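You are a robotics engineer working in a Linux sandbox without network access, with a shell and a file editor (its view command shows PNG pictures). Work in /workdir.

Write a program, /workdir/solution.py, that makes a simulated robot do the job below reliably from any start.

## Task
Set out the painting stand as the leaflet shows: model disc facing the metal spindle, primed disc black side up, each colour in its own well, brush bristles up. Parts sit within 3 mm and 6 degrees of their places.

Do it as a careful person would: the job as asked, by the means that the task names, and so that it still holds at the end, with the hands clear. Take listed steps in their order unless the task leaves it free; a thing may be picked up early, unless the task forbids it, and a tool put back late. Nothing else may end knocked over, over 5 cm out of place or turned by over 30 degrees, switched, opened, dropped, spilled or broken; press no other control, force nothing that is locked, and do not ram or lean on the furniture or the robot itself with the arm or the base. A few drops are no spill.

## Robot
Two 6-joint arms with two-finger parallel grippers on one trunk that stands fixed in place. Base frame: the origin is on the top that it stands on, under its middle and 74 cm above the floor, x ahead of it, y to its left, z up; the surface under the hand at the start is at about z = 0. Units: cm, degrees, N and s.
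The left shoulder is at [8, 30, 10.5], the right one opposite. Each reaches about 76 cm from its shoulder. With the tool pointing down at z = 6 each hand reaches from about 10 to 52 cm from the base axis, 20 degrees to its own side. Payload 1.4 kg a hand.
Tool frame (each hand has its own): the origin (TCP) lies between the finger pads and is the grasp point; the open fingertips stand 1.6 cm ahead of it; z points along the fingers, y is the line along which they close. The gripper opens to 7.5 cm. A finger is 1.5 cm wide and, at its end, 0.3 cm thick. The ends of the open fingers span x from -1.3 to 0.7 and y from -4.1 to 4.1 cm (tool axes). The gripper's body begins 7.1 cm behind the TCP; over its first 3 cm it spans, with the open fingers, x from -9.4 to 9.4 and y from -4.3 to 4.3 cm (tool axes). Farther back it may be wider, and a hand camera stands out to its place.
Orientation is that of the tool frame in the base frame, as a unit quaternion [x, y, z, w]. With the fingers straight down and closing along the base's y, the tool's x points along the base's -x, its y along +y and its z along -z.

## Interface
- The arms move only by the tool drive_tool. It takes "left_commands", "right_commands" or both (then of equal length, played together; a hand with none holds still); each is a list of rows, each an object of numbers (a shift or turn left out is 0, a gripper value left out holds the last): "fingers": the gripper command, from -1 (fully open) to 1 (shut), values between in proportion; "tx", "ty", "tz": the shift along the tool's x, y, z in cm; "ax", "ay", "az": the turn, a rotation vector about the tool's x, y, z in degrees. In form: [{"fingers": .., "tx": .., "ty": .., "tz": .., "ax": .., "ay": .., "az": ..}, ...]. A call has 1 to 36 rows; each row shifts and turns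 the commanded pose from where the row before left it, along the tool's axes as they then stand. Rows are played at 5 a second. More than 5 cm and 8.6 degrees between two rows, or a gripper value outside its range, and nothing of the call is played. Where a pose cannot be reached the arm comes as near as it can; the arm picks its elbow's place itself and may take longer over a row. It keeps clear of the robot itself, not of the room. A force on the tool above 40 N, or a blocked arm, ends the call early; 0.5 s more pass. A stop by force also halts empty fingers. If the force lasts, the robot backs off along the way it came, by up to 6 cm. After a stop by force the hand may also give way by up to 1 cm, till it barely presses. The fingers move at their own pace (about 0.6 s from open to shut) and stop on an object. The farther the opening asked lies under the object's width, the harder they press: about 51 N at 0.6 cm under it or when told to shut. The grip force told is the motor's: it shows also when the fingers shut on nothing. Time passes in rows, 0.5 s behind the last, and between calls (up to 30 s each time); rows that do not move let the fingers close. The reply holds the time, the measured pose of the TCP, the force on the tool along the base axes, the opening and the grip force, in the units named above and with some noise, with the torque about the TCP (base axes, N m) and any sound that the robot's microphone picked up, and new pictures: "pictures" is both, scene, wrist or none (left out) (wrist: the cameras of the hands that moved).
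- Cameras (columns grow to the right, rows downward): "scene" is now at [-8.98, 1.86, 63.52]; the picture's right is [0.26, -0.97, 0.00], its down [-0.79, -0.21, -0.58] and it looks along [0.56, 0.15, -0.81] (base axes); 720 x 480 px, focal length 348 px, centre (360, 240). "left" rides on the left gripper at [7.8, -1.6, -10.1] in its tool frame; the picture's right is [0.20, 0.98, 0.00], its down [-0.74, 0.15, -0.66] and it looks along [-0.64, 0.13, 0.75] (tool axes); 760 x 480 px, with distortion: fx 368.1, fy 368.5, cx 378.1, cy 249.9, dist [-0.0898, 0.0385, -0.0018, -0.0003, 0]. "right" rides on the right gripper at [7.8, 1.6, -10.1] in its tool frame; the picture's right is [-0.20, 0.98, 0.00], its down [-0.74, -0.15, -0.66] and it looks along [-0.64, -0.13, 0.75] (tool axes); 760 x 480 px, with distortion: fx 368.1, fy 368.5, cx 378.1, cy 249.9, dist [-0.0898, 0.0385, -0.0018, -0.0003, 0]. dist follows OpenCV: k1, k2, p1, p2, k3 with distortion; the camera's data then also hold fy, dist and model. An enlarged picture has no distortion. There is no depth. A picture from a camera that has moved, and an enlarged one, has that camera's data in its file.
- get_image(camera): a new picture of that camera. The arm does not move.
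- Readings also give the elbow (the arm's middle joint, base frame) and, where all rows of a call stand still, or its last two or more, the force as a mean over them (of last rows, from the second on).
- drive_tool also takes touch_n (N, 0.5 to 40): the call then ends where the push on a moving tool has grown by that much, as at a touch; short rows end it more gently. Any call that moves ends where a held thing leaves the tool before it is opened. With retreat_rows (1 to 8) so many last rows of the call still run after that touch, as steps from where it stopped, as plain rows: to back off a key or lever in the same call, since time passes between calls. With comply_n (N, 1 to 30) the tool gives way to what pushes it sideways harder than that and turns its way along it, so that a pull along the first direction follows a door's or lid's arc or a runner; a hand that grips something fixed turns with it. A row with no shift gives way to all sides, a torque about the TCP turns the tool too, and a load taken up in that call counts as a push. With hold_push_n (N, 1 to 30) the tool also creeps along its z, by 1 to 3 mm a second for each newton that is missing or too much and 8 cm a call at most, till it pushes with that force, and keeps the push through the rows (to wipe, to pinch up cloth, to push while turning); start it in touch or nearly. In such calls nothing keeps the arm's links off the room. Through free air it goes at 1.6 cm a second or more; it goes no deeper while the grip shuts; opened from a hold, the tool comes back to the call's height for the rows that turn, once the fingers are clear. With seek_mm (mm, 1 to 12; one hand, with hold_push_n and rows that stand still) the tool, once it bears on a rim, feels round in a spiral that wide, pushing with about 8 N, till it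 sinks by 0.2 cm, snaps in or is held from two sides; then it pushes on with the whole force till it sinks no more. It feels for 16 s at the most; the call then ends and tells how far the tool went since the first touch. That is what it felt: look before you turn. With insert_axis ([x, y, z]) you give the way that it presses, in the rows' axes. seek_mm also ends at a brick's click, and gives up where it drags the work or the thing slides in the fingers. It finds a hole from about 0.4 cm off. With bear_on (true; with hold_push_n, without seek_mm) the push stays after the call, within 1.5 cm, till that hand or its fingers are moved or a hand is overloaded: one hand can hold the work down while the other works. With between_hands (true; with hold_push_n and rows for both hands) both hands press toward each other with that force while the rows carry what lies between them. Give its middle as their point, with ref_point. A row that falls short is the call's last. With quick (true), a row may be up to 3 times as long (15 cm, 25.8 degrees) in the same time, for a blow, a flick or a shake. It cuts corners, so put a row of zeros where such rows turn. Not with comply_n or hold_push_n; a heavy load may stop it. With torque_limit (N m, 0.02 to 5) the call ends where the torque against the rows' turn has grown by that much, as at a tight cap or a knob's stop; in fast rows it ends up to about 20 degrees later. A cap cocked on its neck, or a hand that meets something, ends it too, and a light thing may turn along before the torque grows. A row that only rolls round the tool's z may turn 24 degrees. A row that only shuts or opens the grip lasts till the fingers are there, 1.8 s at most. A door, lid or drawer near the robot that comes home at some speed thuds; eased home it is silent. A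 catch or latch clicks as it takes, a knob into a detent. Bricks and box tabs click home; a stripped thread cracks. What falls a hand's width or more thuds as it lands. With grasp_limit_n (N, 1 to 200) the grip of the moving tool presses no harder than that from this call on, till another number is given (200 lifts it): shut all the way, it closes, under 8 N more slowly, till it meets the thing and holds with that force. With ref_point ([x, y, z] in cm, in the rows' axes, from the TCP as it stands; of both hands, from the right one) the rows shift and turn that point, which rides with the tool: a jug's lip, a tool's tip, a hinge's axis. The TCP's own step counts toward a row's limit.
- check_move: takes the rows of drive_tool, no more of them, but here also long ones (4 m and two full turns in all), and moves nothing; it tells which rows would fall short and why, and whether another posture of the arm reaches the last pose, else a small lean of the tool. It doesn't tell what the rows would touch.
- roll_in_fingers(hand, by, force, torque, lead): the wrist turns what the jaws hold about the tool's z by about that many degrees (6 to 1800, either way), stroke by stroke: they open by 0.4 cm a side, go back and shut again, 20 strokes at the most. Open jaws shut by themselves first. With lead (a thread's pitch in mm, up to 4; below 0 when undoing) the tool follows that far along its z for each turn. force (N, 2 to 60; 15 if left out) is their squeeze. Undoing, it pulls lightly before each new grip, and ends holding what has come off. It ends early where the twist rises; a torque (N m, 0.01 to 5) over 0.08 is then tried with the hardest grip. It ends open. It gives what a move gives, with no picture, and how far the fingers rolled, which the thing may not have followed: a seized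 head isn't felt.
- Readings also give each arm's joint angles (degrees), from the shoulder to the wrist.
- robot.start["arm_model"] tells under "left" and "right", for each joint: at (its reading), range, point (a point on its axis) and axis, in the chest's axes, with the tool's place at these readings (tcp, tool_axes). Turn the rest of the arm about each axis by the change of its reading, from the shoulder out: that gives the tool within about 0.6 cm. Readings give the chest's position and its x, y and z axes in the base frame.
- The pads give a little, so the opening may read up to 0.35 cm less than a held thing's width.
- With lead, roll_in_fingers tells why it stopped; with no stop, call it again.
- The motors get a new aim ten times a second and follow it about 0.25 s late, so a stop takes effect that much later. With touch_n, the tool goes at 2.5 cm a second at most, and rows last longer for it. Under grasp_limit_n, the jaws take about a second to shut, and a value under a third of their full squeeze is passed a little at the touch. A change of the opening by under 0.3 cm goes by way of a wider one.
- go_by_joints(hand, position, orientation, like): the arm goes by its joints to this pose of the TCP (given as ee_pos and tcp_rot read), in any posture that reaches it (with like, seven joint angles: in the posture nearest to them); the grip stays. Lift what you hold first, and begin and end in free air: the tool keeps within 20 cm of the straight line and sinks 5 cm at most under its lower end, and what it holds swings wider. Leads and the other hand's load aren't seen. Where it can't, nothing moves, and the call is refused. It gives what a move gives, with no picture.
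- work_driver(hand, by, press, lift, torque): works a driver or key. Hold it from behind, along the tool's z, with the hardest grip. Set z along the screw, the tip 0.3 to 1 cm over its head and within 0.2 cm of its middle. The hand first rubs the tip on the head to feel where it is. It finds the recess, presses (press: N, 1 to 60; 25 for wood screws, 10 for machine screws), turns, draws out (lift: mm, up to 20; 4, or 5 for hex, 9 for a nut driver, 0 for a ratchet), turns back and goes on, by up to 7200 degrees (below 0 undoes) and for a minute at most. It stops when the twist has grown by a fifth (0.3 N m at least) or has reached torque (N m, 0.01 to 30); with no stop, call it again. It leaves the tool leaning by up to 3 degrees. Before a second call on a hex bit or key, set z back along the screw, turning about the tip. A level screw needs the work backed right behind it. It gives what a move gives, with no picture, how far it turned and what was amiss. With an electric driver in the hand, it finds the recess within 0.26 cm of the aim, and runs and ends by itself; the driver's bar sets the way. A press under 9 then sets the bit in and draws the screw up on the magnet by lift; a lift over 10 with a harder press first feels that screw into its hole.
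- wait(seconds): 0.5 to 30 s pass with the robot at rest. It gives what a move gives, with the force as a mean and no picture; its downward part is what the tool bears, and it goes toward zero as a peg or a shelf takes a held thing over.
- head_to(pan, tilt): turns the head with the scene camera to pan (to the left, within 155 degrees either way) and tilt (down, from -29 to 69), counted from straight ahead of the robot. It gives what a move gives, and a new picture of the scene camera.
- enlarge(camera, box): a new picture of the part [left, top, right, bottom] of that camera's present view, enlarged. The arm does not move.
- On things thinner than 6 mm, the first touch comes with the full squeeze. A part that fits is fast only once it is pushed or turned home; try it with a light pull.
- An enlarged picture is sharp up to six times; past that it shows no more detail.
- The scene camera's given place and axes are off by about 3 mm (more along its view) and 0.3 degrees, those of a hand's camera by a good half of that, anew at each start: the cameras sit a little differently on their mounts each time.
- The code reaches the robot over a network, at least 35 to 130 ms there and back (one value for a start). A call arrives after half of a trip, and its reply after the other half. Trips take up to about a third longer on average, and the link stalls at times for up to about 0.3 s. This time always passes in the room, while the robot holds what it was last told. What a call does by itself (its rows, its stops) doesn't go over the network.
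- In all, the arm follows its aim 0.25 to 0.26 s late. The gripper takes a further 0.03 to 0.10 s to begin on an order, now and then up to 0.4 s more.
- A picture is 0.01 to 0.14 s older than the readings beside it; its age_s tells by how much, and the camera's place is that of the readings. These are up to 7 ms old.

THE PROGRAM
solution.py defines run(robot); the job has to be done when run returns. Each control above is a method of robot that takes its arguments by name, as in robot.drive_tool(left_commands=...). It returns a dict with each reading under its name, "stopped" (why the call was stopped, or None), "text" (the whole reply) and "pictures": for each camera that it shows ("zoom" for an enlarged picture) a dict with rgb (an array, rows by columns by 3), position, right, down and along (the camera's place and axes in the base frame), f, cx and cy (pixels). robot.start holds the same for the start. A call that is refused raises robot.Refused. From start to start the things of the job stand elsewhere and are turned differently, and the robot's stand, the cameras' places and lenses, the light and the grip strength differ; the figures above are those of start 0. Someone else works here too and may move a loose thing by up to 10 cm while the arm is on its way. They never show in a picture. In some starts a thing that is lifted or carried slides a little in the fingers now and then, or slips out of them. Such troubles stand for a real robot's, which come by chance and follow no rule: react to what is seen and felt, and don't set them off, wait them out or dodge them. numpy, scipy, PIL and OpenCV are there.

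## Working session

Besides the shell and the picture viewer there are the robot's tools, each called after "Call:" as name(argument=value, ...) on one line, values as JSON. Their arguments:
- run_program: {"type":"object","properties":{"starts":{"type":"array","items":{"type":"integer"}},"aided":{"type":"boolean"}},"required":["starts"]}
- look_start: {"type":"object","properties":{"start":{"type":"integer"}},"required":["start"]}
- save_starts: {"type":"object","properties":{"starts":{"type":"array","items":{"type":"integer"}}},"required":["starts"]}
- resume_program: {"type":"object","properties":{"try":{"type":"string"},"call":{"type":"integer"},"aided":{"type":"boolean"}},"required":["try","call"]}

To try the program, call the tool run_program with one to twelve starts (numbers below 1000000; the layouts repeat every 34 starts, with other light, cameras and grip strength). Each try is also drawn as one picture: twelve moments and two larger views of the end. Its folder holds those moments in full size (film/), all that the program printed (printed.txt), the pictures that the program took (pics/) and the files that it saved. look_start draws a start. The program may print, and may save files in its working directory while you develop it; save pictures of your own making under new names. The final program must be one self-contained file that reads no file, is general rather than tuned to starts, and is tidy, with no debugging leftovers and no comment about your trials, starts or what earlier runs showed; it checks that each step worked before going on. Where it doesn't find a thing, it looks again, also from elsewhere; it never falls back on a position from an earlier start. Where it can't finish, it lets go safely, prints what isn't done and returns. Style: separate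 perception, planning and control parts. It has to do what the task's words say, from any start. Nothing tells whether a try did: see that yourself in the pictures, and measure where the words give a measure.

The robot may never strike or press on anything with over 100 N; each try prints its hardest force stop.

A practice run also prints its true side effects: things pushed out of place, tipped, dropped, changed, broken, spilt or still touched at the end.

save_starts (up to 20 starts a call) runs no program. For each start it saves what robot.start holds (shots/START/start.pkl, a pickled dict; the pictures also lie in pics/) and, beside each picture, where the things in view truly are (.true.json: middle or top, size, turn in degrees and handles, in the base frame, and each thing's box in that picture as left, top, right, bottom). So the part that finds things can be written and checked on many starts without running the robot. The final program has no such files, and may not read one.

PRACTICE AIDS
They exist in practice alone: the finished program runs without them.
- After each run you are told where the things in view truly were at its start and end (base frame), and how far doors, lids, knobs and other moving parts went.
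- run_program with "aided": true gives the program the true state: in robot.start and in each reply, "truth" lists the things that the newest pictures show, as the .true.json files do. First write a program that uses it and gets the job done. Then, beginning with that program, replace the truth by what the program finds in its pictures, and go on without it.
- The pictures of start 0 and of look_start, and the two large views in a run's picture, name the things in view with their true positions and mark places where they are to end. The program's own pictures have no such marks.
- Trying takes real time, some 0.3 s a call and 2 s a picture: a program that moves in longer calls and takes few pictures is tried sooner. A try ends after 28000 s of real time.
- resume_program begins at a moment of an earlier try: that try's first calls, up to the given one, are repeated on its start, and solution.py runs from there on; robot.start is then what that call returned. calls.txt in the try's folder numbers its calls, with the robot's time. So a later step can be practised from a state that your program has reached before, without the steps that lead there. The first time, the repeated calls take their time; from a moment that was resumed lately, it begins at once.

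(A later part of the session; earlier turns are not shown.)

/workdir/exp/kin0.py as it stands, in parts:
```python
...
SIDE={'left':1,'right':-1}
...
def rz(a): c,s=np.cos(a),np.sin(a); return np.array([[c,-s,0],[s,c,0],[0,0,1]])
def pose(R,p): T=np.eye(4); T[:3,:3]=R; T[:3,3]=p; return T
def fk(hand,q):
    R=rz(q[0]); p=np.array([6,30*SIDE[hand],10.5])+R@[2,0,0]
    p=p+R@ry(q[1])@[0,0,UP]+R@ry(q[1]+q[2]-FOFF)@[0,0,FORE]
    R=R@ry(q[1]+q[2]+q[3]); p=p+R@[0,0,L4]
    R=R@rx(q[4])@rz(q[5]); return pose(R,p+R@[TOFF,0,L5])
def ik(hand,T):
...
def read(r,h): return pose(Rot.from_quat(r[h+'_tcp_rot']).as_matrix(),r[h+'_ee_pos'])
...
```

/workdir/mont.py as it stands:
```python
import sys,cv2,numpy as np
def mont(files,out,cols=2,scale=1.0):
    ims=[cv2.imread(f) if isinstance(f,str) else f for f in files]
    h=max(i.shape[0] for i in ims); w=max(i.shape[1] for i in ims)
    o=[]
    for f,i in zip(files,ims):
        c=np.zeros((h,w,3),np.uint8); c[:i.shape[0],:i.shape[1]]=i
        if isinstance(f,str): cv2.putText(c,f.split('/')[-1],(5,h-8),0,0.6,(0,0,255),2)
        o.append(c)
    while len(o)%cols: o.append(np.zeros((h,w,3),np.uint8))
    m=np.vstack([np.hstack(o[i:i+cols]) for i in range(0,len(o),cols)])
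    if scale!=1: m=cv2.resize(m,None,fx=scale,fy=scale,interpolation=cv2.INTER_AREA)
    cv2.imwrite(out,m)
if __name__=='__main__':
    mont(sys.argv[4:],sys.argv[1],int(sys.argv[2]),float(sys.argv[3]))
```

```bash
cd /workdir && ls -la --time-style=full-iso runs/005_*/log.pkl; df -h . | tail -1; python3 - <<'E'
import sys; sys.path.insert(0,'/workdir/exp')
from kin0 import *
np.set_printoptions(precision=2,suppress=True,linewidth=170)
log=pickle.load(open('runs/005_start3/log.pkl','rb'))
n=0
for e in log:
    if 'hand' not in e or e['hand']!='left' or e['tag']=='pic': continue
    n+=1
    if 12<n<28: continue
    h=e['hand']; r=e['r']; Tm=read(r,h); Tc=fk(h,e['qc']); qm=ik(h,Tm)
    extra=[k for k in r if not k.startswith(('left_','right_','chest','head','t','stopped','pic','left joints'))]
    print(e['tag'],r['t'],(Tm-Tc)[:3,3],np.degrees(qm-e['qc']) if qm is not None else None,r[h+'_force'],extra)
E
```

```text
-rw-r--r-- 1 agent agent 114333785 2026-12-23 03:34:13.712365674 +0000 runs/005_start3/log.pkl
-rw-r--r-- 1 agent agent 114333610 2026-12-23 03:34:27.460365056 +0000 runs/005_start37/log.pkl
-rw-r--r-- 1 agent agent 114333518 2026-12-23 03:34:17.180365518 +0000 runs/005_start71/log.pkl
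/dev/vda        252G  2.1G   80G   3% /
up 2.2 [-0.16  0.02  0.13] [ 0.02 -0.08 -0.33  0.54 -0.03 -0.09] [1.6, 0.1, 1.2] []
park 3.9 [ 0.02 -0.23  0.08] [-0.42  0.05 -0.32  0.4  -0.12 -0.19] [-3.1, -1.4, -4.9] []
mid 12.9 [-0.23 -0.06 -0.11] [-0.31  0.02  0.1   0.17  0.07 -0.35] [1.0, 0.2, 0.0] []
pose 44.9 [ 0.09 -0.16  0.21] [ 0.09  0.46 -0.74  0.21  0.06 -0.31] [1.2, -1.0, 2.2] []
pose 47.2 [ 0.08  0.1  -0.27] [ 0.22 -0.75  1.4  -1.31  0.18  0.38] [1.4, -1.4, 0.7] []
pose 51.1 [ 0.03 -0.1  -0.03] [-0.19  0.41 -0.33  0.13 -0.17 -0.21] [1.6, -4.2, 3.6] []
pose 53.1 [ 0.08  0.04 -0.03] [0.21 0.06 0.01 0.04 0.05 0.41] [0.9, 0.9, 2.4] []
pose 62.6 [-0.09 -0.02  0.02] [-0.49 -0.23 -0.08  0.05 -0.52 -0.43] [0.6, 0.2, 0.9] []
pose 71.2 [ 0.07  0.1  -0.14] [ 0.25 -0.16  0.41 -0.27  0.08 -0.13] [0.4, 4.5, -5.2] []
pose 81.0 [ 0.01  0.1  -0.01] [ 0.13  0.06 -0.37  0.55 -0.5   0.49] [2.0, 0.0, 2.3] []
pose 90.5 [-0.05  0.18  0.04] [ 0.14 -0.42  0.26  0.03  0.28 -0.33] [-0.3, 4.3, -2.2] []
pose 94.3 [ 0.07 -0.1   0.01] [-0.43  0.13 -0.22 -0.16 -0.5  -0.03] [0.1, -2.3, -0.7] []
base 169.1 [0.07 0.01 0.14] [ 0.14 -0.07 -0.2   0.12  0.06 -0.11] [-1.7, 2.9, -2.6] []
step0 170.6 [0.04 0.05 0.15] [ 0.14 -0.2  -0.07  0.1   0.07 -0.07] [0.1, -0.1, 0.1] []
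step0 171.4 [-0.06  0.05  0.15] [-0.01 -0.32  0.06  0.09  0.01 -0.2 ] [0.1, 0.4, 0.0] []
step0 172.2 [-0.12  0.07  0.06] [-0.1  -0.28  0.17  0.1  -0.09 -0.32] [-0.8, 0.8, -1.2] []
step0 172.9 [-0.17  0.1   0.07] [-0.14 -0.4   0.29  0.1  -0.07 -0.21] [-0.8, 1.6, -0.4] []
step0 173.7 [-0.16  0.01  0.1 ] [-0.24 -0.32  0.15  0.05 -0.17 -0.29] [-5.0, 3.7, -4.9] []
step0 174.5 [-0.21 -0.    0.06] [-0.29 -0.27  0.17  0.09 -0.14 -0.35] [-0.7, 1.3, -1.1] []
step0 175.3 [-0.21  0.08  0.08] [-0.22 -0.42  0.29  0.12 -0.1  -0.28] [-2.3, 1.6, -1.1] []
step0 176.1 [-0.15  0.06  0.07] [-0.28 -0.28  0.15  0.14 -0.39 -0.33] [-1.5, 1.9, -1.5] []
step0 176.8 [0.02 0.05 0.21] [-0.03 -0.21 -0.2   0.25 -0.23 -0.06] [0.5, -2.5, 1.5] []
step0 177.6 [-0.01 -0.05  0.19] [-0.12 -0.12 -0.24  0.14 -0.13 -0.01] [0.3, 1.1, 2.1] []
step0 178.4 [-0.02  0.03  0.07] [-0.05 -0.03 -0.13  0.22 -0.11 -0.01] [0.8, -0.6, 0.6] []
step0 179.1 [0.04 0.02 0.04] [ 0.03  0.06 -0.17  0.16 -0.08  0.06] [0.7, -1.8, 0.3] []
step0 179.9 [ 0.06  0.16 -0.02] [ 0.22 -0.07  0.09  0.14  0.08  0.32] [1.4, -0.8, 0.7] []
step0 180.7 [ 0.01  0.1  -0.11] [ 0.09 -0.02  0.24 -0.05  0.02  0.21] [1.4, -1.9, 0.4] []
step0 181.5 [ 0.05  0.05 -0.07] [ 0.13  0.2  -0.13  0.18  0.09  0.23] [3.7, -3.8, 2.0] []
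step0 182.2 [ 0.01 -0.05 -0.04] [-0.    0.2  -0.16  0.06  0.08  0.1 ] [1.9, -1.4, -0.4] []
step1 183.0 [ 0.05 -0.12 -0.05] [-0.01  0.38 -0.33  0.06  0.08  0.09] [0.7, -0.9, 1.5] []
step1 183.8 [ 0.01 -0.16 -0.01] [-0.11  0.4  -0.44  0.15  0.04  0.  ] [1.2, -1.6, -0.4] []
step1 184.6 [-0.01 -0.14  0.01] [-0.12  0.33 -0.41  0.18  0.01 -0.1 ] [0.4, -2.1, 1.7] []
step1 185.3 [-0.05 -0.13  0.05] [-0.12  0.21 -0.36  0.19  0.11 -0.12] [0.9, -2.7, 1.1] []
step1 186.1 [-0.05 -0.09 -0.  ] [-0.18  0.24 -0.29  0.21 -0.11 -0.14] [0.4, -1.2, 1.9] []
step1 186.9 [-0.1  -0.1  -0.07] [-0.24  0.28 -0.21  0.18 -0.08 -0.2 ] [1.3, -3.4, 0.6] []
step1 187.7 [ 0.03 -0.08 -0.06] [-0.05  0.33 -0.26  0.09 -0.09 -0.17] [0.3, -1.1, 0.0] []
step1 188.4 [ 0.02 -0.18 -0.06] [-0.22  0.54 -0.5   0.18 -0.26 -0.3 ] [0.6, -1.4, 1.6] []
step1 189.2 [-0.   -0.1  -0.06] [-0.12  0.32 -0.24  0.08 -0.09 -0.08] [1.1, -0.8, 0.4] []
step1 190.0 [-0.06 -0.04 -0.07] [-0.2   0.19 -0.1   0.12 -0.2  -0.04] [0.1, 1.2, -0.6] []
step1 190.8 [-0.06  0.06 -0.07] [-0.11  0.01  0.09  0.11 -0.16  0.05] [-0.4, 0.6, -1.2] []
step1 191.5 [-0.05  0.16 -0.07] [ 0.01 -0.16  0.28  0.09 -0.11  0.15] [-0.4, 0.4, -0.8] []
step1 192.3 [-0.04  0.19 -0.02] [ 0.1  -0.25  0.28  0.13  0.03  0.22] [-1.0, 1.7, -0.6] []
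step1 193.1 [-0.08  0.21 -0.01] [ 0.06 -0.33  0.35  0.14  0.01  0.18] [-1.8, 3.7, -3.0] []
step1 193.9 [-0.03  0.12 -0.01] [ 0.1  -0.16  0.17  0.09  0.13  0.2 ] [-0.1, 2.8, -0.4] []
step1 194.6 [-0.11  0.17 -0.01] [ 0.03 -0.35  0.38  0.07  0.1   0.13] [-0.4, 2.1, -0.6] []
step2 195.4 [-0.06  0.16  0.08] [ 0.09 -0.52  0.44 -0.09  0.1   0.14] [-0.8, 3.1, -2.0] []
step2 196.2 [-0.07  0.09  0.06] [ 0.01 -0.41  0.35 -0.12  0.07  0.07] [-0.8, 1.9, -2.6] []
step2 197.0 [-0.06  0.11  0.01] [ 0.07 -0.33  0.36 -0.1   0.17  0.21] [-1.3, 1.1, -1.2] []
step2 197.8 [-0.06  0.05  0.01] [ 0.04 -0.36  0.43 -0.29  0.2   0.17] [0.1, 2.7, -1.8] []
step2 198.5 [-0.03  0.06  0.02] [ 0.07 -0.21  0.2  -0.06  0.17  0.21] [-0.9, 1.9, -1.0] []
step2 199.3 [-0.1   0.08 -0.1 ] [-0.07 -0.26  0.51 -0.24  0.    0.06] [-2.1, 5.1, -2.7] []
step2 200.1 [-0.14  0.17 -0.2 ] [ 0.02 -0.3   0.74 -0.23  0.15  0.11] [0.1, 2.0, -1.7] []
step2 200.9 [-0.05  0.09 -0.07] [ 0.1  -0.18  0.34 -0.11  0.22  0.17] [-0.6, 1.2, -1.1] []
step2 201.7 [-0.06  0.09  0.03] [ 0.05 -0.3   0.27 -0.05  0.16  0.19] [0.1, 0.3, -0.1] []
step2 202.4 [-0.08  0.09  0.04] [ 0.02 -0.32  0.28 -0.03  0.15  0.17] [0.7, -0.5, 2.2] []
step2 203.2 [-0.01  0.05  0.15] [ 0.06 -0.24 -0.04  0.12  0.08  0.06] [1.5, -0.3, 2.2] []
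step2 204.0 [-0.08  0.04  0.12] [-0.11 -0.28  0.06  0.09 -0.08 -0.01] [2.7, -2.1, 2.7] []
step2 204.8 [-0.07  0.06  0.18] [ 0.01 -0.25 -0.12  0.3   0.14  0.15] [1.2, -0.2, 0.3] []
step2 205.5 [-0.07  0.06  0.17] [ 0.01 -0.25 -0.09  0.28  0.14  0.15] [0.4, -2.2, 2.0] []
step2 206.3 [-0.08  0.07  0.19] [ 0.   -0.28 -0.1   0.32  0.14  0.15] [1.3, 0.0, 0.4] []
step2 207.1 [-0.05  0.05  0.18] [ 0.03 -0.21 -0.16  0.3   0.15  0.17] [1.7, -1.9, 1.8] []
mid 208.7 [-0.01 -0.22 -0.36] [-0.21  0.28  0.53 -0.57 -0.01 -0.22] [-2.0, 1.4, -3.9] []
park 212.4 [-0.22  0.14  0.02] [ 0.36 -0.41  0.35 -0.11 -0.02  0.16] [-1.7, -1.7, -2.1] []
```

```bash
cd /workdir && P=runs/005_start3/pics; ls $P/*.png | xargs -n1 basename | tr '\n' ' '; python3 mont.py v/a.png 3 0.7 $(ls $P/*left.png | sed -n 2,9p) $(ls $P/*scene.png | sed -n 2p)
```

```text
000_left.png 000_right.png 000_scene.png 006_zoom.png 007_zoom.png 008_zoom.png 009_zoom.png 014_left.png 016_left.png 019_left.png 021_left.png 025_left.png 028_left.png 032_left.png 036_left.png 038_left.png 041_left.png 044_left.png 047_left.png 049_left.png 052_left.png 054_left.png 057_left.png 059_left.png 061_left.png 065_left.png 067_left.png 069_left.png 072_left.png 074_left.png 077_left.png 079_left.png 079_scene.png 080_left.png 081_left.png 082_left.png 083_left.png 084_left.png 085_left.png 086_left.png 087_left.png 088_left.png 089_left.png 090_left.png 091_left.png 093_left.png 094_left.png 095_left.png 096_left.png 097_left.png 098_left.png 099_left.png 100_left.png 101_left.png 102_left.png 103_left.png 104_left.png 105_left.png 107_left.png 108_left.png 109_left.png 110_left.png 111_left.png 112_left.png 113_left.png 114_left.png 115_left.png 116_left.png 117_left.png 118_left.png 119_left.png 121_left.png 122_left.png 123_left.png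 124_left.png 125_left.png 126_left.png 127_left.png 128_left.png 129_left.png 130_left.png 137_right.png 139_right.png 141_right.png 145_right.png 147_right.png 149_right.png 151_right.png 154_right.png 156_right.png 159_right.png 161_right.png 163_right.png 167_right.png 170_right.png 173_right.png 175_right.png 178_right.png 180_right.png 183_right.png 185_right.png 189_right.png 191_right.png 193_right.png 195_right.png 197_right.png 197_scene.png 
```

View /workdir/v/a.png

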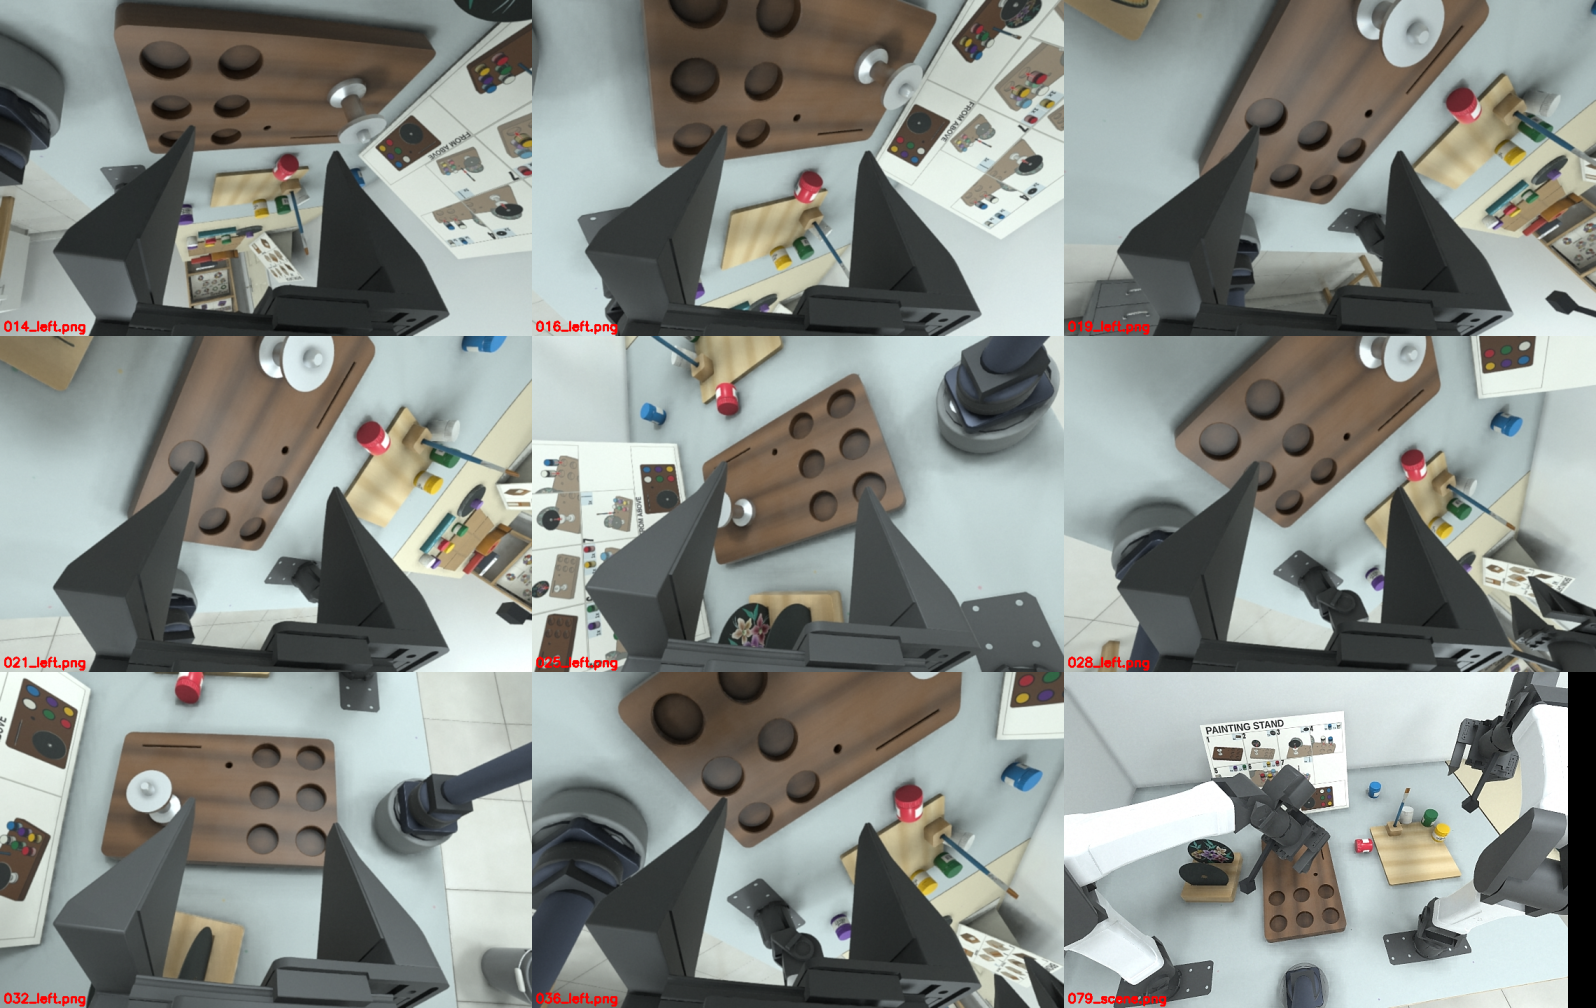

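```bash
cd /workdir && cat > exp/cam0.py <<'E'
from kin0 import *
import cv2, json
np.set_printoptions(precision=2,suppress=True,linewidth=170)
class View:
    def __init__(s,p):
        s.rgb=p['rgb']; s.f=np.array([p['f'],p.get('fy',p['f'])]); s.c=np.array([p['cx'],p['cy']])-0.5; s.dist=p.get('dist')
        u,_,vt=np.linalg.svd(np.c_[p['right'],p['down'],p['along']]); s.T=pose(u@vt,p['position'])
    def pix(s,P):
        x=P[...,:2]/np.maximum(P[...,2:],0.5)
        if s.dist is not None:
            k1,k2,p1,p2,k3=s.dist; a,b=x[...,0],x[...,1]; r=a*a+b*b; g=1+r*(k1+r*k2)
            x=np.stack([a*g+2*p1*a*b+p2*(r+2*a*a),b*g+p1*(r+2*b*b)+2*p2*a*b],-1)
        return x*s.f+s.c
    def proj(s,P): return s.pix((P-s.T[:3,3])@s.T[:3,:3])
    def ray(s,u):
        u=(np.array(u,float)-s.c)/s.f
        if s.dist is not None: u=cv2.undistortPoints(u.reshape(-1,1,2),np.eye(3),np.array(s.dist)).reshape(u.shape)
        return np.concatenate([u,np.ones(u.shape[:-1]+(1,))],-1)@s.T[:3,:3].T
    def hit(s,u,z):
        d=s.ray(u); return s.T[:3,3]+d*((z-s.T[2,3])/d[...,2:])
def load(f):
    p=json.load(open(f[:-4]+'.json')); p['rgb']=cv2.imread(f)[:,:,::-1].copy(); return View(p)
def app(T,P): return P@T[:3,:3].T+T[:3,3]
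def rect(v,T,xr,yr,ppc,grid=True):
    X,Y=np.meshgrid(np.arange(xr[0],xr[1],1/ppc),np.arange(yr[1],yr[0],-1/ppc))
    u=v.proj(app(T,np.stack([X,Y,0*X],-1))).astype(np.float32)
    im=cv2.remap(v.rgb[:,:,::-1].copy(),u[...,0],u[...,1],cv2.INTER_CUBIC)
    if grid:
        for x in range(int(np.ceil(xr[0])),int(xr[1])+1):
            for y in range(int(np.ceil(yr[0])),int(yr[1])+1):
                cv2.circle(im,(int((x-xr[0])*ppc),int((yr[1]-y)*ppc)),2 if x%5==0 and y%5==0 else 0,(0,255,255),-1)
    return im
E
python3 - <<'E'
import sys; sys.path.insert(0,'/workdir/exp')
from cam0 import *
v=load('runs/004_start3/pics/006_zoom.png')
T=pose(rz(np.radians(-179)),[27.5,-1.7,2.6])
cv2.imwrite('v/a.png',rect(v,T,(-18,18),(-11,11),40))
E
```

```text
(no output)
```

View /workdir/v/a.png

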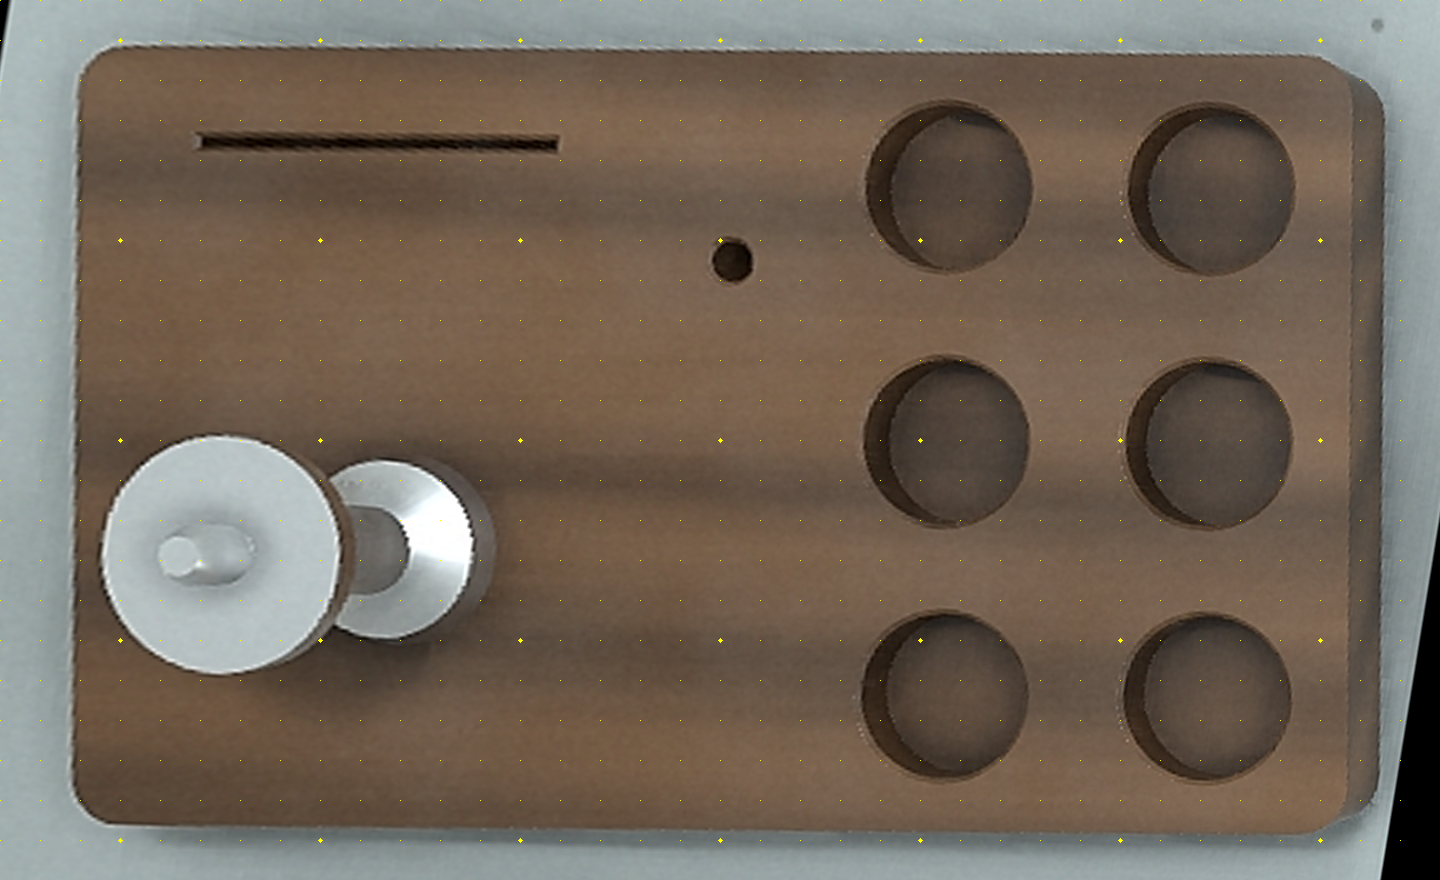

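```bash
cd /workdir && cat > exp/fit0.py <<'E'
from cam0 import *
from scipy.optimize import least_squares
def twist(x): return pose(Rot.from_rotvec(x[3:]).as_matrix(),x[:3])
def inv(T): return np.linalg.inv(T)
def circle(c,r,n=32):
    a=np.arange(n)*2*np.pi/n; N=np.c_[np.cos(a),np.sin(a),0*a]; return np.array(c)+r*N,N
def seg(a,b,nrm,n):
    t=(np.arange(n)+.5)[:,None]/n; return np.array(a)*(1-t)+np.array(b)*t,np.tile(nrm,(n,1))
G0=dict(h=2.4,wx1=5.9,wx2=12.5,wy=6.4,wr=2.15,bx=.5,by=4.5,br=.53,sx=-8.4,sy=7.4,sl=4.5,sw=.22,px=-8,py=-2.8,ph=8,pr=2.7,wd=1.2,wr2=2.1)
def stand(g,eye):
    parts=[]; h=g['h']
    for s in(1,-1):
        for z in(h,0):
            P,N=seg([-14.5,9.8*s,z],[14.5,9.8*s,z],[0,s,0],30); parts.append((P,N,np.full(30,z>0 or eye[1]*s>11)))
            P,N=seg([16*s,-8.3,z],[16*s,8.3,z],[s,0,0],18); parts.append((P,N,np.full(18,z>0 or eye[0]*s>17.5)))
    for x in(g['wx1'],g['wx2']):
        for y in(-g['wy'],0,g['wy']):
            P,N=circle([x,y,h],g['wr']); parts.append((P,N,np.ones(32,bool)))
            P,N=circle([x,y,h-g['wd']],g['wr2']); Q=P+(eye-P)*(1.2/(eye[2]-P[:,2:])); parts.append((P,N,np.hypot(Q[:,0]-x,Q[:,1]-y)<1.7))
    P,N=circle([g['bx'],g['by'],h],g['br'],12); parts.append((P,N,np.ones(12,bool)))
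    for s in(1,-1):
        P,N=seg([-12.6,g['sy']+s*g['sw'],h],[-4.2,g['sy']+s*g['sw'],h],[0,s,0],12); parts.append((P,N,np.ones(12,bool)))
        P,N=seg([g['sx']+s*g['sl'],g['sy']-.05,h],[g['sx']+s*g['sl'],g['sy']+.05,h],[s,0,0],2); parts.append((P,N,np.ones(2,bool)))
    P,N=circle([g['px'],g['py'],g['ph']],g['pr'],48); parts.append((P,N,np.ones(48,bool)))
    return [np.concatenate(a) for a in zip(*parts)]
def feat(v):
    if not hasattr(v,'F'):
        v.F=cv2.GaussianBlur(cv2.cvtColor(v.rgb.astype(np.float32)/255,cv2.COLOR_RGB2Lab),(0,0),0.7)*np.float32([1,1.5,1.5])
    return v.F
def normals(v,X,P,N):
    u=v.pix(app(X,P)); t=v.pix(app(X,P+0.01*np.cross([0,0,1],N)))-u; n=np.c_[t[:,1],-t[:,0]]; return u,n/np.linalg.norm(n,axis=1)[:,None].clip(1e-9)
def search(v,u,n,R,mask):
    s=np.arange(-R-1,R+1.01,0.5); q=(u[:,None]+n[:,None]*s[:,None]).astype(np.float32)
    t=np.c_[-n[:,1],n[:,0]].astype(np.float32)[:,None]
    prof=sum(cv2.remap(feat(v),(q+k*t)[...,0],(q+k*t)[...,1],cv2.INTER_LINEAR,borderMode=cv2.BORDER_REPLICATE) for k in(-1,0,1))/3
    ok=cv2.remap(mask,q[...,0],q[...,1],cv2.INTER_NEAREST)[:,1:-1]>0
    g=np.linalg.norm(prof[:,2:]-prof[:,:-2],axis=2)*ok; s=s[1:-1]
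    pk=(g[:,1:-1]>=g[:,2:])&(g[:,1:-1]>g[:,:-2])&(g[:,2:]>0)&(g[:,:-2]>0)
    sc=pk*np.minimum(g[:,1:-1],8)*np.exp(-.5*(s[1:-1]/R)**2); i=sc.argmax(1)+1; k=np.arange(len(u))
    a,b,c=g[k,i-1],g[k,i],g[k,i+1]; off=s[i]+0.25*(a-c)/np.minimum(a-2*b+c,-1e-6)
    return off,(sc.max(1)>1.2)
def fingermask(h):
    ims=[pickle.load(open(f'/workdir/shots/{s}/start.pkl','rb'))['pictures'][h]['rgb'].mean(2) for s in range(33)]
    m=(np.percentile(ims,70,axis=0)<125).astype(np.uint8); m[:165]=0
    n,l=cv2.connectedComponents(m); m=(l==l[470,380]).astype(np.uint8)
    return 1-cv2.dilate(m,np.ones((15,15),np.uint8))
def coarse(v,X,g,mask,R=45):
    F=feat(v); gx=cv2.Sobel(F,-1,1,0)/8; gy=cv2.Sobel(F,-1,0,1)/8
    maps=[]
    for k in range(8):
        a=k*np.pi/8; m=np.linalg.norm(gx*np.cos(a)+gy*np.sin(a),axis=2)-1.5*np.linalg.norm(-gx*np.sin(a)+gy*np.cos(a),axis=2)
        maps.append(np.pad(cv2.GaussianBlur(cv2.dilate(np.clip(m/3,0,1).astype(np.float32)*mask,np.ones((5,5))),(0,0),2),R+1))
    maps=np.array(maps); best=(-1,); sh=np.arange(-R,R+1,3)
    for roll in np.radians(np.arange(-6,7,1.5)):
      for dz in (-1,0,1):
        Y=twist(np.array([0,0,dz,0,0,roll]))@X
        for it in range(2):
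            P,N,vis=stand(g,inv(Y)[:3,3]); u,n=normals(v,Y,P,N); ok=vis&(u>0).all(1)&(u<np.array(mask.shape[::-1])-1).all(1)&(app(Y,P)[:,2]>2)
            u=u[ok].round().astype(int)+R+1; k=np.round(np.arctan2(n[ok,1],n[ok,0])/np.pi*8).astype(int)%8
            S=maps[k[:,None,None],u[:,1,None,None]+sh[:,None],u[:,0,None,None]+sh].sum(0)
            j,i=np.unravel_index(S.argmax(),S.shape); c=u.mean(0)-R-1
            a=v.ray(c)@v.T[:3,:3]; b=v.ray(c+[sh[i],sh[j]])@v.T[:3,:3]; w=np.cross(a,b)/np.linalg.norm(a)/np.linalg.norm(b)
            Y=twist(np.r_[0,0,0,w])@Y
        if S.max()>best[0]: best=(S.max(),Y)
    return best[1]
def refine(v,X,g,mask,Rs=(8,5,3,2,2)):
    for R in Rs:
        P,N,vis=stand(g,inv(X)[:3,3]); u,n=normals(v,X,P,N); off,ok=search(v,u,n,R,mask); ok&=vis&(app(X,P)[:,2]>2)
        m=(u+n*off[:,None])[ok]; n=n[ok]; P=P[ok]
        r=least_squares(lambda x:((v.pix(app(twist(x)@X,P))-m)*n).sum(1),np.zeros(6),loss='cauchy',f_scale=R/5)
        X=twist(r.x)@X
    return X,ok,m,n,r.fun
def draw(v,X,g):
    im=v.rgb[:,:,::-1].copy(); P,N,vis=stand(g,inv(X)[:3,3])
    for u in v.pix(app(X,P[vis])):
        if abs(u).max()<2000: cv2.circle(im,tuple(u.round().astype(int)),1,(0,255,0),-1)
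    return im
E
cat > exp/a1.py <<'E'
from fit0 import *
import sys; sys.path.insert(0,'/workdir')
from mont import mont
M={h:fingermask(h) for h in SIDE}
out=[];ims=[]
S=pose(rz(np.radians(-179.4)),[27.5,-1.7,0])
for s in (3,37,71):
    log=pickle.load(open(f'/workdir/runs/005_start{s}/log.pkl','rb'))
    for e in log:
        h=e.get('hand')
        if h not in e['r']['pictures']: continue
        if e['tag']!='pic' and s!=3: continue
        v=View(e['r']['pictures'][h]); X=inv(v.T)@S
        X=coarse(v,X,G0,M[h]) if e['tag']=='pic' else D@X
        X,ok,m,n,res=refine(v,X,G0,M[h]); D=X@inv(inv(v.T)@S)
        if s==3 and len(ims)<6: ims.append(draw(v,X,G0))
        del v.F; v.rgb=None
        out.append(dict(s=s,h=h,tag=e['tag'],v=v,X=X,ok=ok,m=m,n=n,res=res,Tm=read(e['r'],h),qc=e['qc'],ja=e['r'][h+'_joint angles']))
pickle.dump(out,open('/workdir/exp/a1.pkl','wb')); mont(ims,'/workdir/v/a.png',3,0.7)
E
time python3 exp/a1.py; cat > exp/a2.py <<'E'
from fit0 import *
from scipy.sparse import lil_matrix
out=pickle.load(open('/workdir/exp/a1.pkl','rb'))
print([(int((abs(o['res'])<.7).sum()),len(o['res'])) for o in out if o['tag']=='pic'][:50])
use=[o for o in out if o['tag']=='pic' and (abs(o['res'])<.7).sum()>170][::3]
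keys=list(G0); 
def f(x):
    g=dict(zip(keys,x)); P=stand(g,np.array([0,0,30.]))[0]
    return np.concatenate([((o['v'].pix(app(twist(x[len(keys)+6*i:][:6])@o['X'],P[o['ok']]))-o['m'])*o['n']).sum(1) for i,o in enumerate(use)])
r=least_squares(f,np.r_[list(G0.values()),np.zeros(6*len(use))],loss='cauchy',f_scale=.4,max_nfev=15)
print(len(use),dict(zip(keys,r.x.round(3).tolist())),np.median(abs(r.fun)))
E
time python3 exp/a2.py
```

```text
[(230, 388), (232, 335), (223, 342), (246, 328), (287, 370), (277, 371), (332, 406), (173, 310), (237, 389), (289, 407), (239, 393), (279, 388), (274, 386), (212, 357), (264, 308), (231, 324), (265, 368), (285, 412), (245, 393), (231, 331), (190, 241), (259, 360), (242, 382), (234, 339), (126, 185), (197, 251), (208, 337), (213, 317), (214, 340), (221, 331), (189, 328), (243, 343), (176, 291), (222, 337), (209, 335), (204, 315), (176, 293), (266, 395), (220, 344), (247, 354), (210, 325), (195, 290), (265, 385), (279, 382), (209, 312), (266, 356), (148, 249), (223, 293), (216, 346), (102, 133)]
47 {'h': 2.462, 'wx1': 5.818, 'wx2': 12.411, 'wy': 6.406, 'wr': 2.091, 'bx': 0.414, 'by': 4.51, 'br': 0.48, 'sx': -8.437, 'sy': 7.409, 'sl': 4.465, 'sw': 0.17, 'px': -7.842, 'py': -2.788, 'ph': 8.199, 'pr': 2.704, 'wd': 1.296, 'wr2': 2.093} 0.21223588431128865
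real	1m29.772s
user	1m26.806s
sys	0m1.834s

real	0m24.045s
user	0m26.947s
sys	0m1.333s
```

View /workdir/v/a.png

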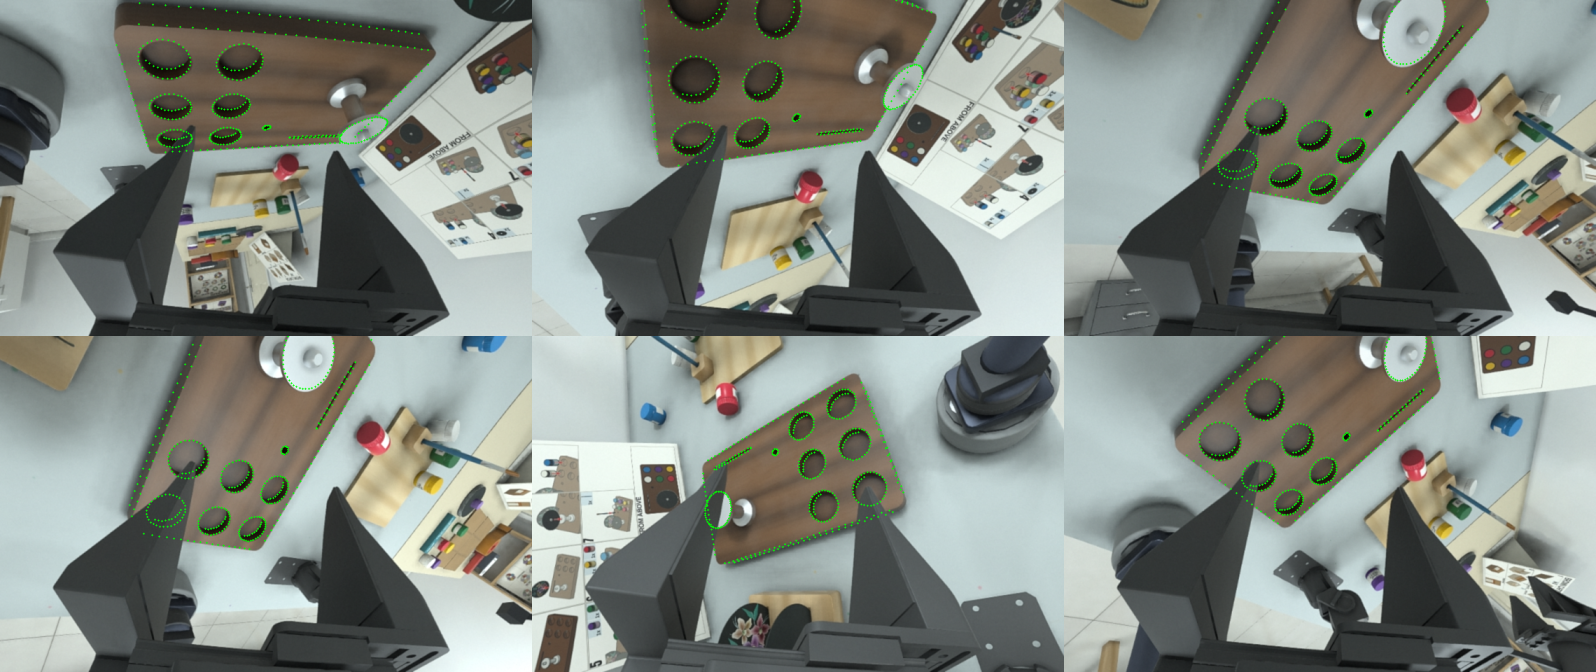

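```bash
cd /workdir && python3 - <<'E'
import re
s=open('exp/fit0.py').read()
s=re.sub(r"G0=dict\(.*\)","G0=dict(h=2.48,wx1=5.8,wx2=12.4,wy=6.4,wr=2.1,bx=.4,by=4.5,br=.48,sx=-8.4,sy=7.4,sl=4.47,sw=.17,px=-7.8,py=-2.8,ph=8.25,pr=2.7,wd=1.3,wr2=2.1,wz=2.42,bz=2.4,sz=2.4)",s)
s=s.replace("circle([x,y,h],g['wr'])","circle([x,y,g['wz']],g['wr'])").replace("g['by'],h]","g['by'],g['bz']]").replace("s*g['sw'],h]","s*g['sw'],g['sz']]")
open('exp/fit0.py','w').write(s)
E
python3 exp/a1.py; python3 exp/a2.py | tail -1; cat > exp/a3.py <<'E'
from fit0 import *
out=pickle.load(open('/workdir/exp/a1.pkl','rb'))
S=pose(rz(np.radians(-179.4)),[27.5,-1.7,0])
def log6(T): return np.r_[T[:3,3],np.degrees(Rot.from_matrix(T[:3,:3]).as_rotvec())]
def qof(h,ja):
    s=SIDE[h]; return np.radians([-s*ja[0],ja[1],ja[3],ja[4],-s*(ja[5]-90),-s*ja[6]])
if __name__=='__main__':
  for s,h in((3,'left'),(37,'right')):
    for o in out:
      if o['s']==s and o['h']==h and o['tag']=='pic':
        Mnt=inv(o['Tm'])@o['v'].T; Tt=S@inv(o['X'])@inv(Mnt)
        print(np.degrees(qof(h,o['ja'])).round().astype(int),'tool',log6(inv(o['Tm'])@Tt),'base',(Tt-o['Tm'])[:3,3])
    print(Mnt[:3].round(4).tolist())
E
python3 exp/a3.py
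```

```text
48 {'h': 2.59, 'wx1': 5.812, 'wx2': 12.418, 'wy': 6.404, 'wr': 2.09, 'bx': 0.411, 'by': 4.507, 'br': 0.482, 'sx': -8.422, 'sy': 7.413, 'sl': 4.479, 'sw': 0.166, 'px': -7.8, 'py': -2.793, 'ph': 8.322, 'pr': 2.708, 'wd': 1.387, 'wr2': 2.091, 'wz': 2.483, 'bz': 2.516, 'sz': 2.552} 0.15317418611465367
[-60 -24 119  59  -4  31] tool [-0.86 -0.87  0.03 -0.08 -2.97 -1.01] base [-0.88 -0.85  0.02]
[-85  11  87  79 -32   3] tool [-0.75 -1.45 -0.02  1.53 -1.61 -2.23] base [-1.21 -0.82 -0.73]
[-50 -13 110  63   5 103] tool [-0.98  0.52  0.04 -2.77 -0.73 -0.51] base [-0.67 -0.88  0.14]
[-60 -18 113  59  -8  99] tool [-0.99  0.51 -0.08 -2.48 -0.99 -1.26] base [-0.75 -0.82  0.08]
[-27 -46 132  57  39 -91] tool [ 1.2  -0.06 -0.31  2.42  1.34  1.27] base [-0.8  -0.41  0.86]
[-78 -11  99  75 -22  60] tool [-1.36 -0.27  0.   -0.91 -2.34 -1.89] base [-1.07 -0.81 -0.35]
[ -12  -28  126   66   52 -102] tool [ 0.82  0.48 -0.13  1.99  1.58  1.66] base [-0.58 -0.35  0.68]
[-79   5  89  75 -18  51] tool [-1.33 -0.39  0.24 -0.52 -2.57 -1.74] base [-1.01 -0.84 -0.5 ]
[-40  -9  96  82  24  29] tool [-0.54 -0.78  0.37 -0.08 -3.13  0.45] base [-0.58 -0.84  0.06]
[-12 -37 135  62  48 -75] tool [ 0.87 -0.05 -0.16  2.57  0.56  1.51] base [-0.52 -0.35  0.62]
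[-23  -2 105  76  45   4] tool [ 0.06 -0.5   0.33  1.24 -2.74  1.2 ] base [-0.32 -0.5   0.1 ]
[-13  -7 113  77  44 -52] tool [ 0.53 -0.18  0.21  3.02 -0.42  1.4 ] base [-0.28 -0.48  0.23]
[-27 -59 150  40  28 -92] tool [ 1.2  -0.38 -0.69  3.08  1.1   0.83] base [-0.85 -0.38  1.09]
[-76 -41 132  52 -11  50] tool [-1.27 -0.5  -0.08 -0.95 -2.61 -1.25] base [-1.14 -0.74  0.12]
[-100  -25  118   71  -39   97] tool [-1.07  0.77 -0.16 -1.55 -1.57 -2.41] base [-1.12 -0.58 -0.41]
[-60  -2 101  67  -5 -47] tool [ 0.64 -1.28  0.03  2.62 -0.86 -1.  ] base [-0.9  -1.11 -0.  ]
[-48 -24 119  53  15 -54] tool [ 0.83 -1.03 -0.03  2.66 -0.76  0.06] base [-0.85 -0.88  0.49]
[-12 -22 128  57  42 -98] tool [ 0.79  0.29 -0.26  2.35  1.59  1.22] base [-0.47 -0.36  0.66]
[-70   4  90  80  -3  47] tool [-1.23 -0.43  0.38 -0.67 -2.83 -1.21] base [-0.92 -0.92 -0.4 ]
[-90   6  89  80 -31  22] tool [-1.22 -1.12  0.04  0.94 -1.94 -2.22] base [-1.26 -0.8  -0.73]
[-95  10  93  77 -41  95] tool [-1.13  0.82 -0.01 -0.99 -1.62 -2.27] base [-0.97 -0.64 -0.77]
[-88  -8  98  78 -24  51] tool [-1.61 -0.42  0.01 -0.37 -2.56 -1.66] base [-1.34 -0.86 -0.47]
[-81 -10 100  74 -19  18] tool [-1.03 -1.3   0.03  0.86 -2.52 -1.4 ] base [-1.33 -0.92 -0.34]
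[-44 -28 136  32  22 -86] tool [ 1.19 -0.43 -0.21  2.51  0.82  0.39] base [-0.84 -0.66  0.72]
[-56   6  98  51   0  -1] tool [-0.27 -1.02  0.14  1.26 -2.44 -0.94] base [-0.66 -0.84 -0.  ]
[[0.2035, -0.74, -0.6411, 7.7559], [0.9791, 0.1535, 0.1337, -1.5736], [-0.0005, -0.6549, 0.7557, -10.0879]]
[  81  -10   94   80   22 -106] tool [-0.96  0.88  0.48  0.98 -2.7   2.21] base [-0.58 -0.79 -0.98]
[ 74  -8 106  65  16  17] tool [ 1.22  0.76  0.13 -2.73  0.69  1.8 ] base [-1.18 -0.46 -0.7 ]
[ 29  -8 114  70 -30  93] tool [ 0.33 -0.24 -0.32 -1.15  2.76  1.32] base [-0.28 -0.01  0.43]
[ 92 -34 131  57  38 -64] tool [-0.4   1.47  0.2  -1.49 -2.38  1.73] base [-0.65 -0.71 -1.2 ]
[ 91 -32 124  68  34 -85] tool [-0.92  1.08  0.27 -0.55 -2.8   1.75] base [-0.67 -0.69 -1.08]
[ 72 -28 118  61  10 -42] tool [ 0.33  1.32  0.15 -1.97 -1.96  1.57] base [-0.96 -0.58 -0.79]
[ 70  -5 103  71  16 107] tool [ 0.73 -0.78  0.07  0.47  2.82  1.95] base [-0.97 -0.13 -0.42]
[ 63 -12 108  63   0 -48] tool [ 0.22  1.13  0.29 -1.53 -2.11  1.7 ] base [-0.91 -0.46 -0.62]
[ 22 -30 141  42 -46  72] tool [ 0.68 -0.19 -0.65 -1.76  2.01  0.9 ] base [-0.67 -0.34  0.6 ]
[ 36 -22 120  56 -21  -2] tool [ 0.83  0.32 -0.14 -2.56 -1.23  1.51] base [-0.83 -0.33 -0.16]
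[ 25 -21 123  59 -30  42] tool [ 0.7  -0.02 -0.36 -2.74  0.87  1.21] base [-0.72 -0.1   0.32]
[ 80 -19 119  60  22 -82] tool [-0.54  1.16  0.42 -0.6  -2.65  1.96] base [-0.62 -0.68 -0.98]
[ 19 -48 136  54 -38  82] tool [ 0.68 -0.28 -0.66 -1.6   2.18  0.7 ] base [-0.84 -0.19  0.48]
[ 96 -15 123  66  35 -44] tool [-0.16  1.65  0.4  -2.57 -1.81  2.01] base [-0.73 -1.   -1.17]
[ 39 -25 106  74 -17  70] tool [ 0.83 -0.33 -0.29 -1.76  2.    1.38] base [-0.92 -0.03  0.17]
[ 23 -20 129  55 -35  78] tool [ 0.52 -0.24 -0.49 -1.7   2.2   1.14] base [-0.5  -0.11  0.55]
[ 67  -5  90  78   8 -98] tool [-0.58  0.86  0.42  0.49 -2.55  2.07] base [-0.67 -0.55 -0.72]
[ 57  -9 106  71  -2  14] tool [ 1.02  0.54  0.15 -2.79  0.06  1.72] base [-1.09 -0.25 -0.31]
[63 -1 91 78  1 78] tool [ 0.82 -0.36  0.05 -1.2   2.45  2.03] base [-0.87 -0.12 -0.17]
[ 98  -7 115  68  46 -65] tool [-0.69  1.45  0.47 -2.14 -2.39  1.99] base [-0.39 -1.   -1.29]
[ 18 -24 118  75 -32  89] tool [ 0.37 -0.27 -0.4  -1.42  2.7   1.19] base [-0.38 -0.03  0.48]
[ 30  13  86  82 -22  20] tool [ 0.47  0.04 -0.08 -3.14 -0.13  1.86] base [-0.44 -0.08  0.15]
[ 50 -27 119  63  -5 105] tool [ 0.38 -0.57 -0.2  -0.2   2.49  1.79] base [-0.71 -0.07  0.03]
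[ 61  -3  93  77   3 -45] tool [ 0.34  1.09  0.39 -1.73 -2.24  2.1 ] base [-0.87 -0.54 -0.64]
[57  5 98 51  1  1] tool [ 0.99  0.52  0.05 -2.58 -0.28  1.62] base [-0.92 -0.42 -0.47]
[[-0.2024, -0.7384, -0.6433, 7.6751], [0.9793, -0.1522, -0.1334, 1.5865], [0.0006, -0.657, 0.7539, -9.99]]
```

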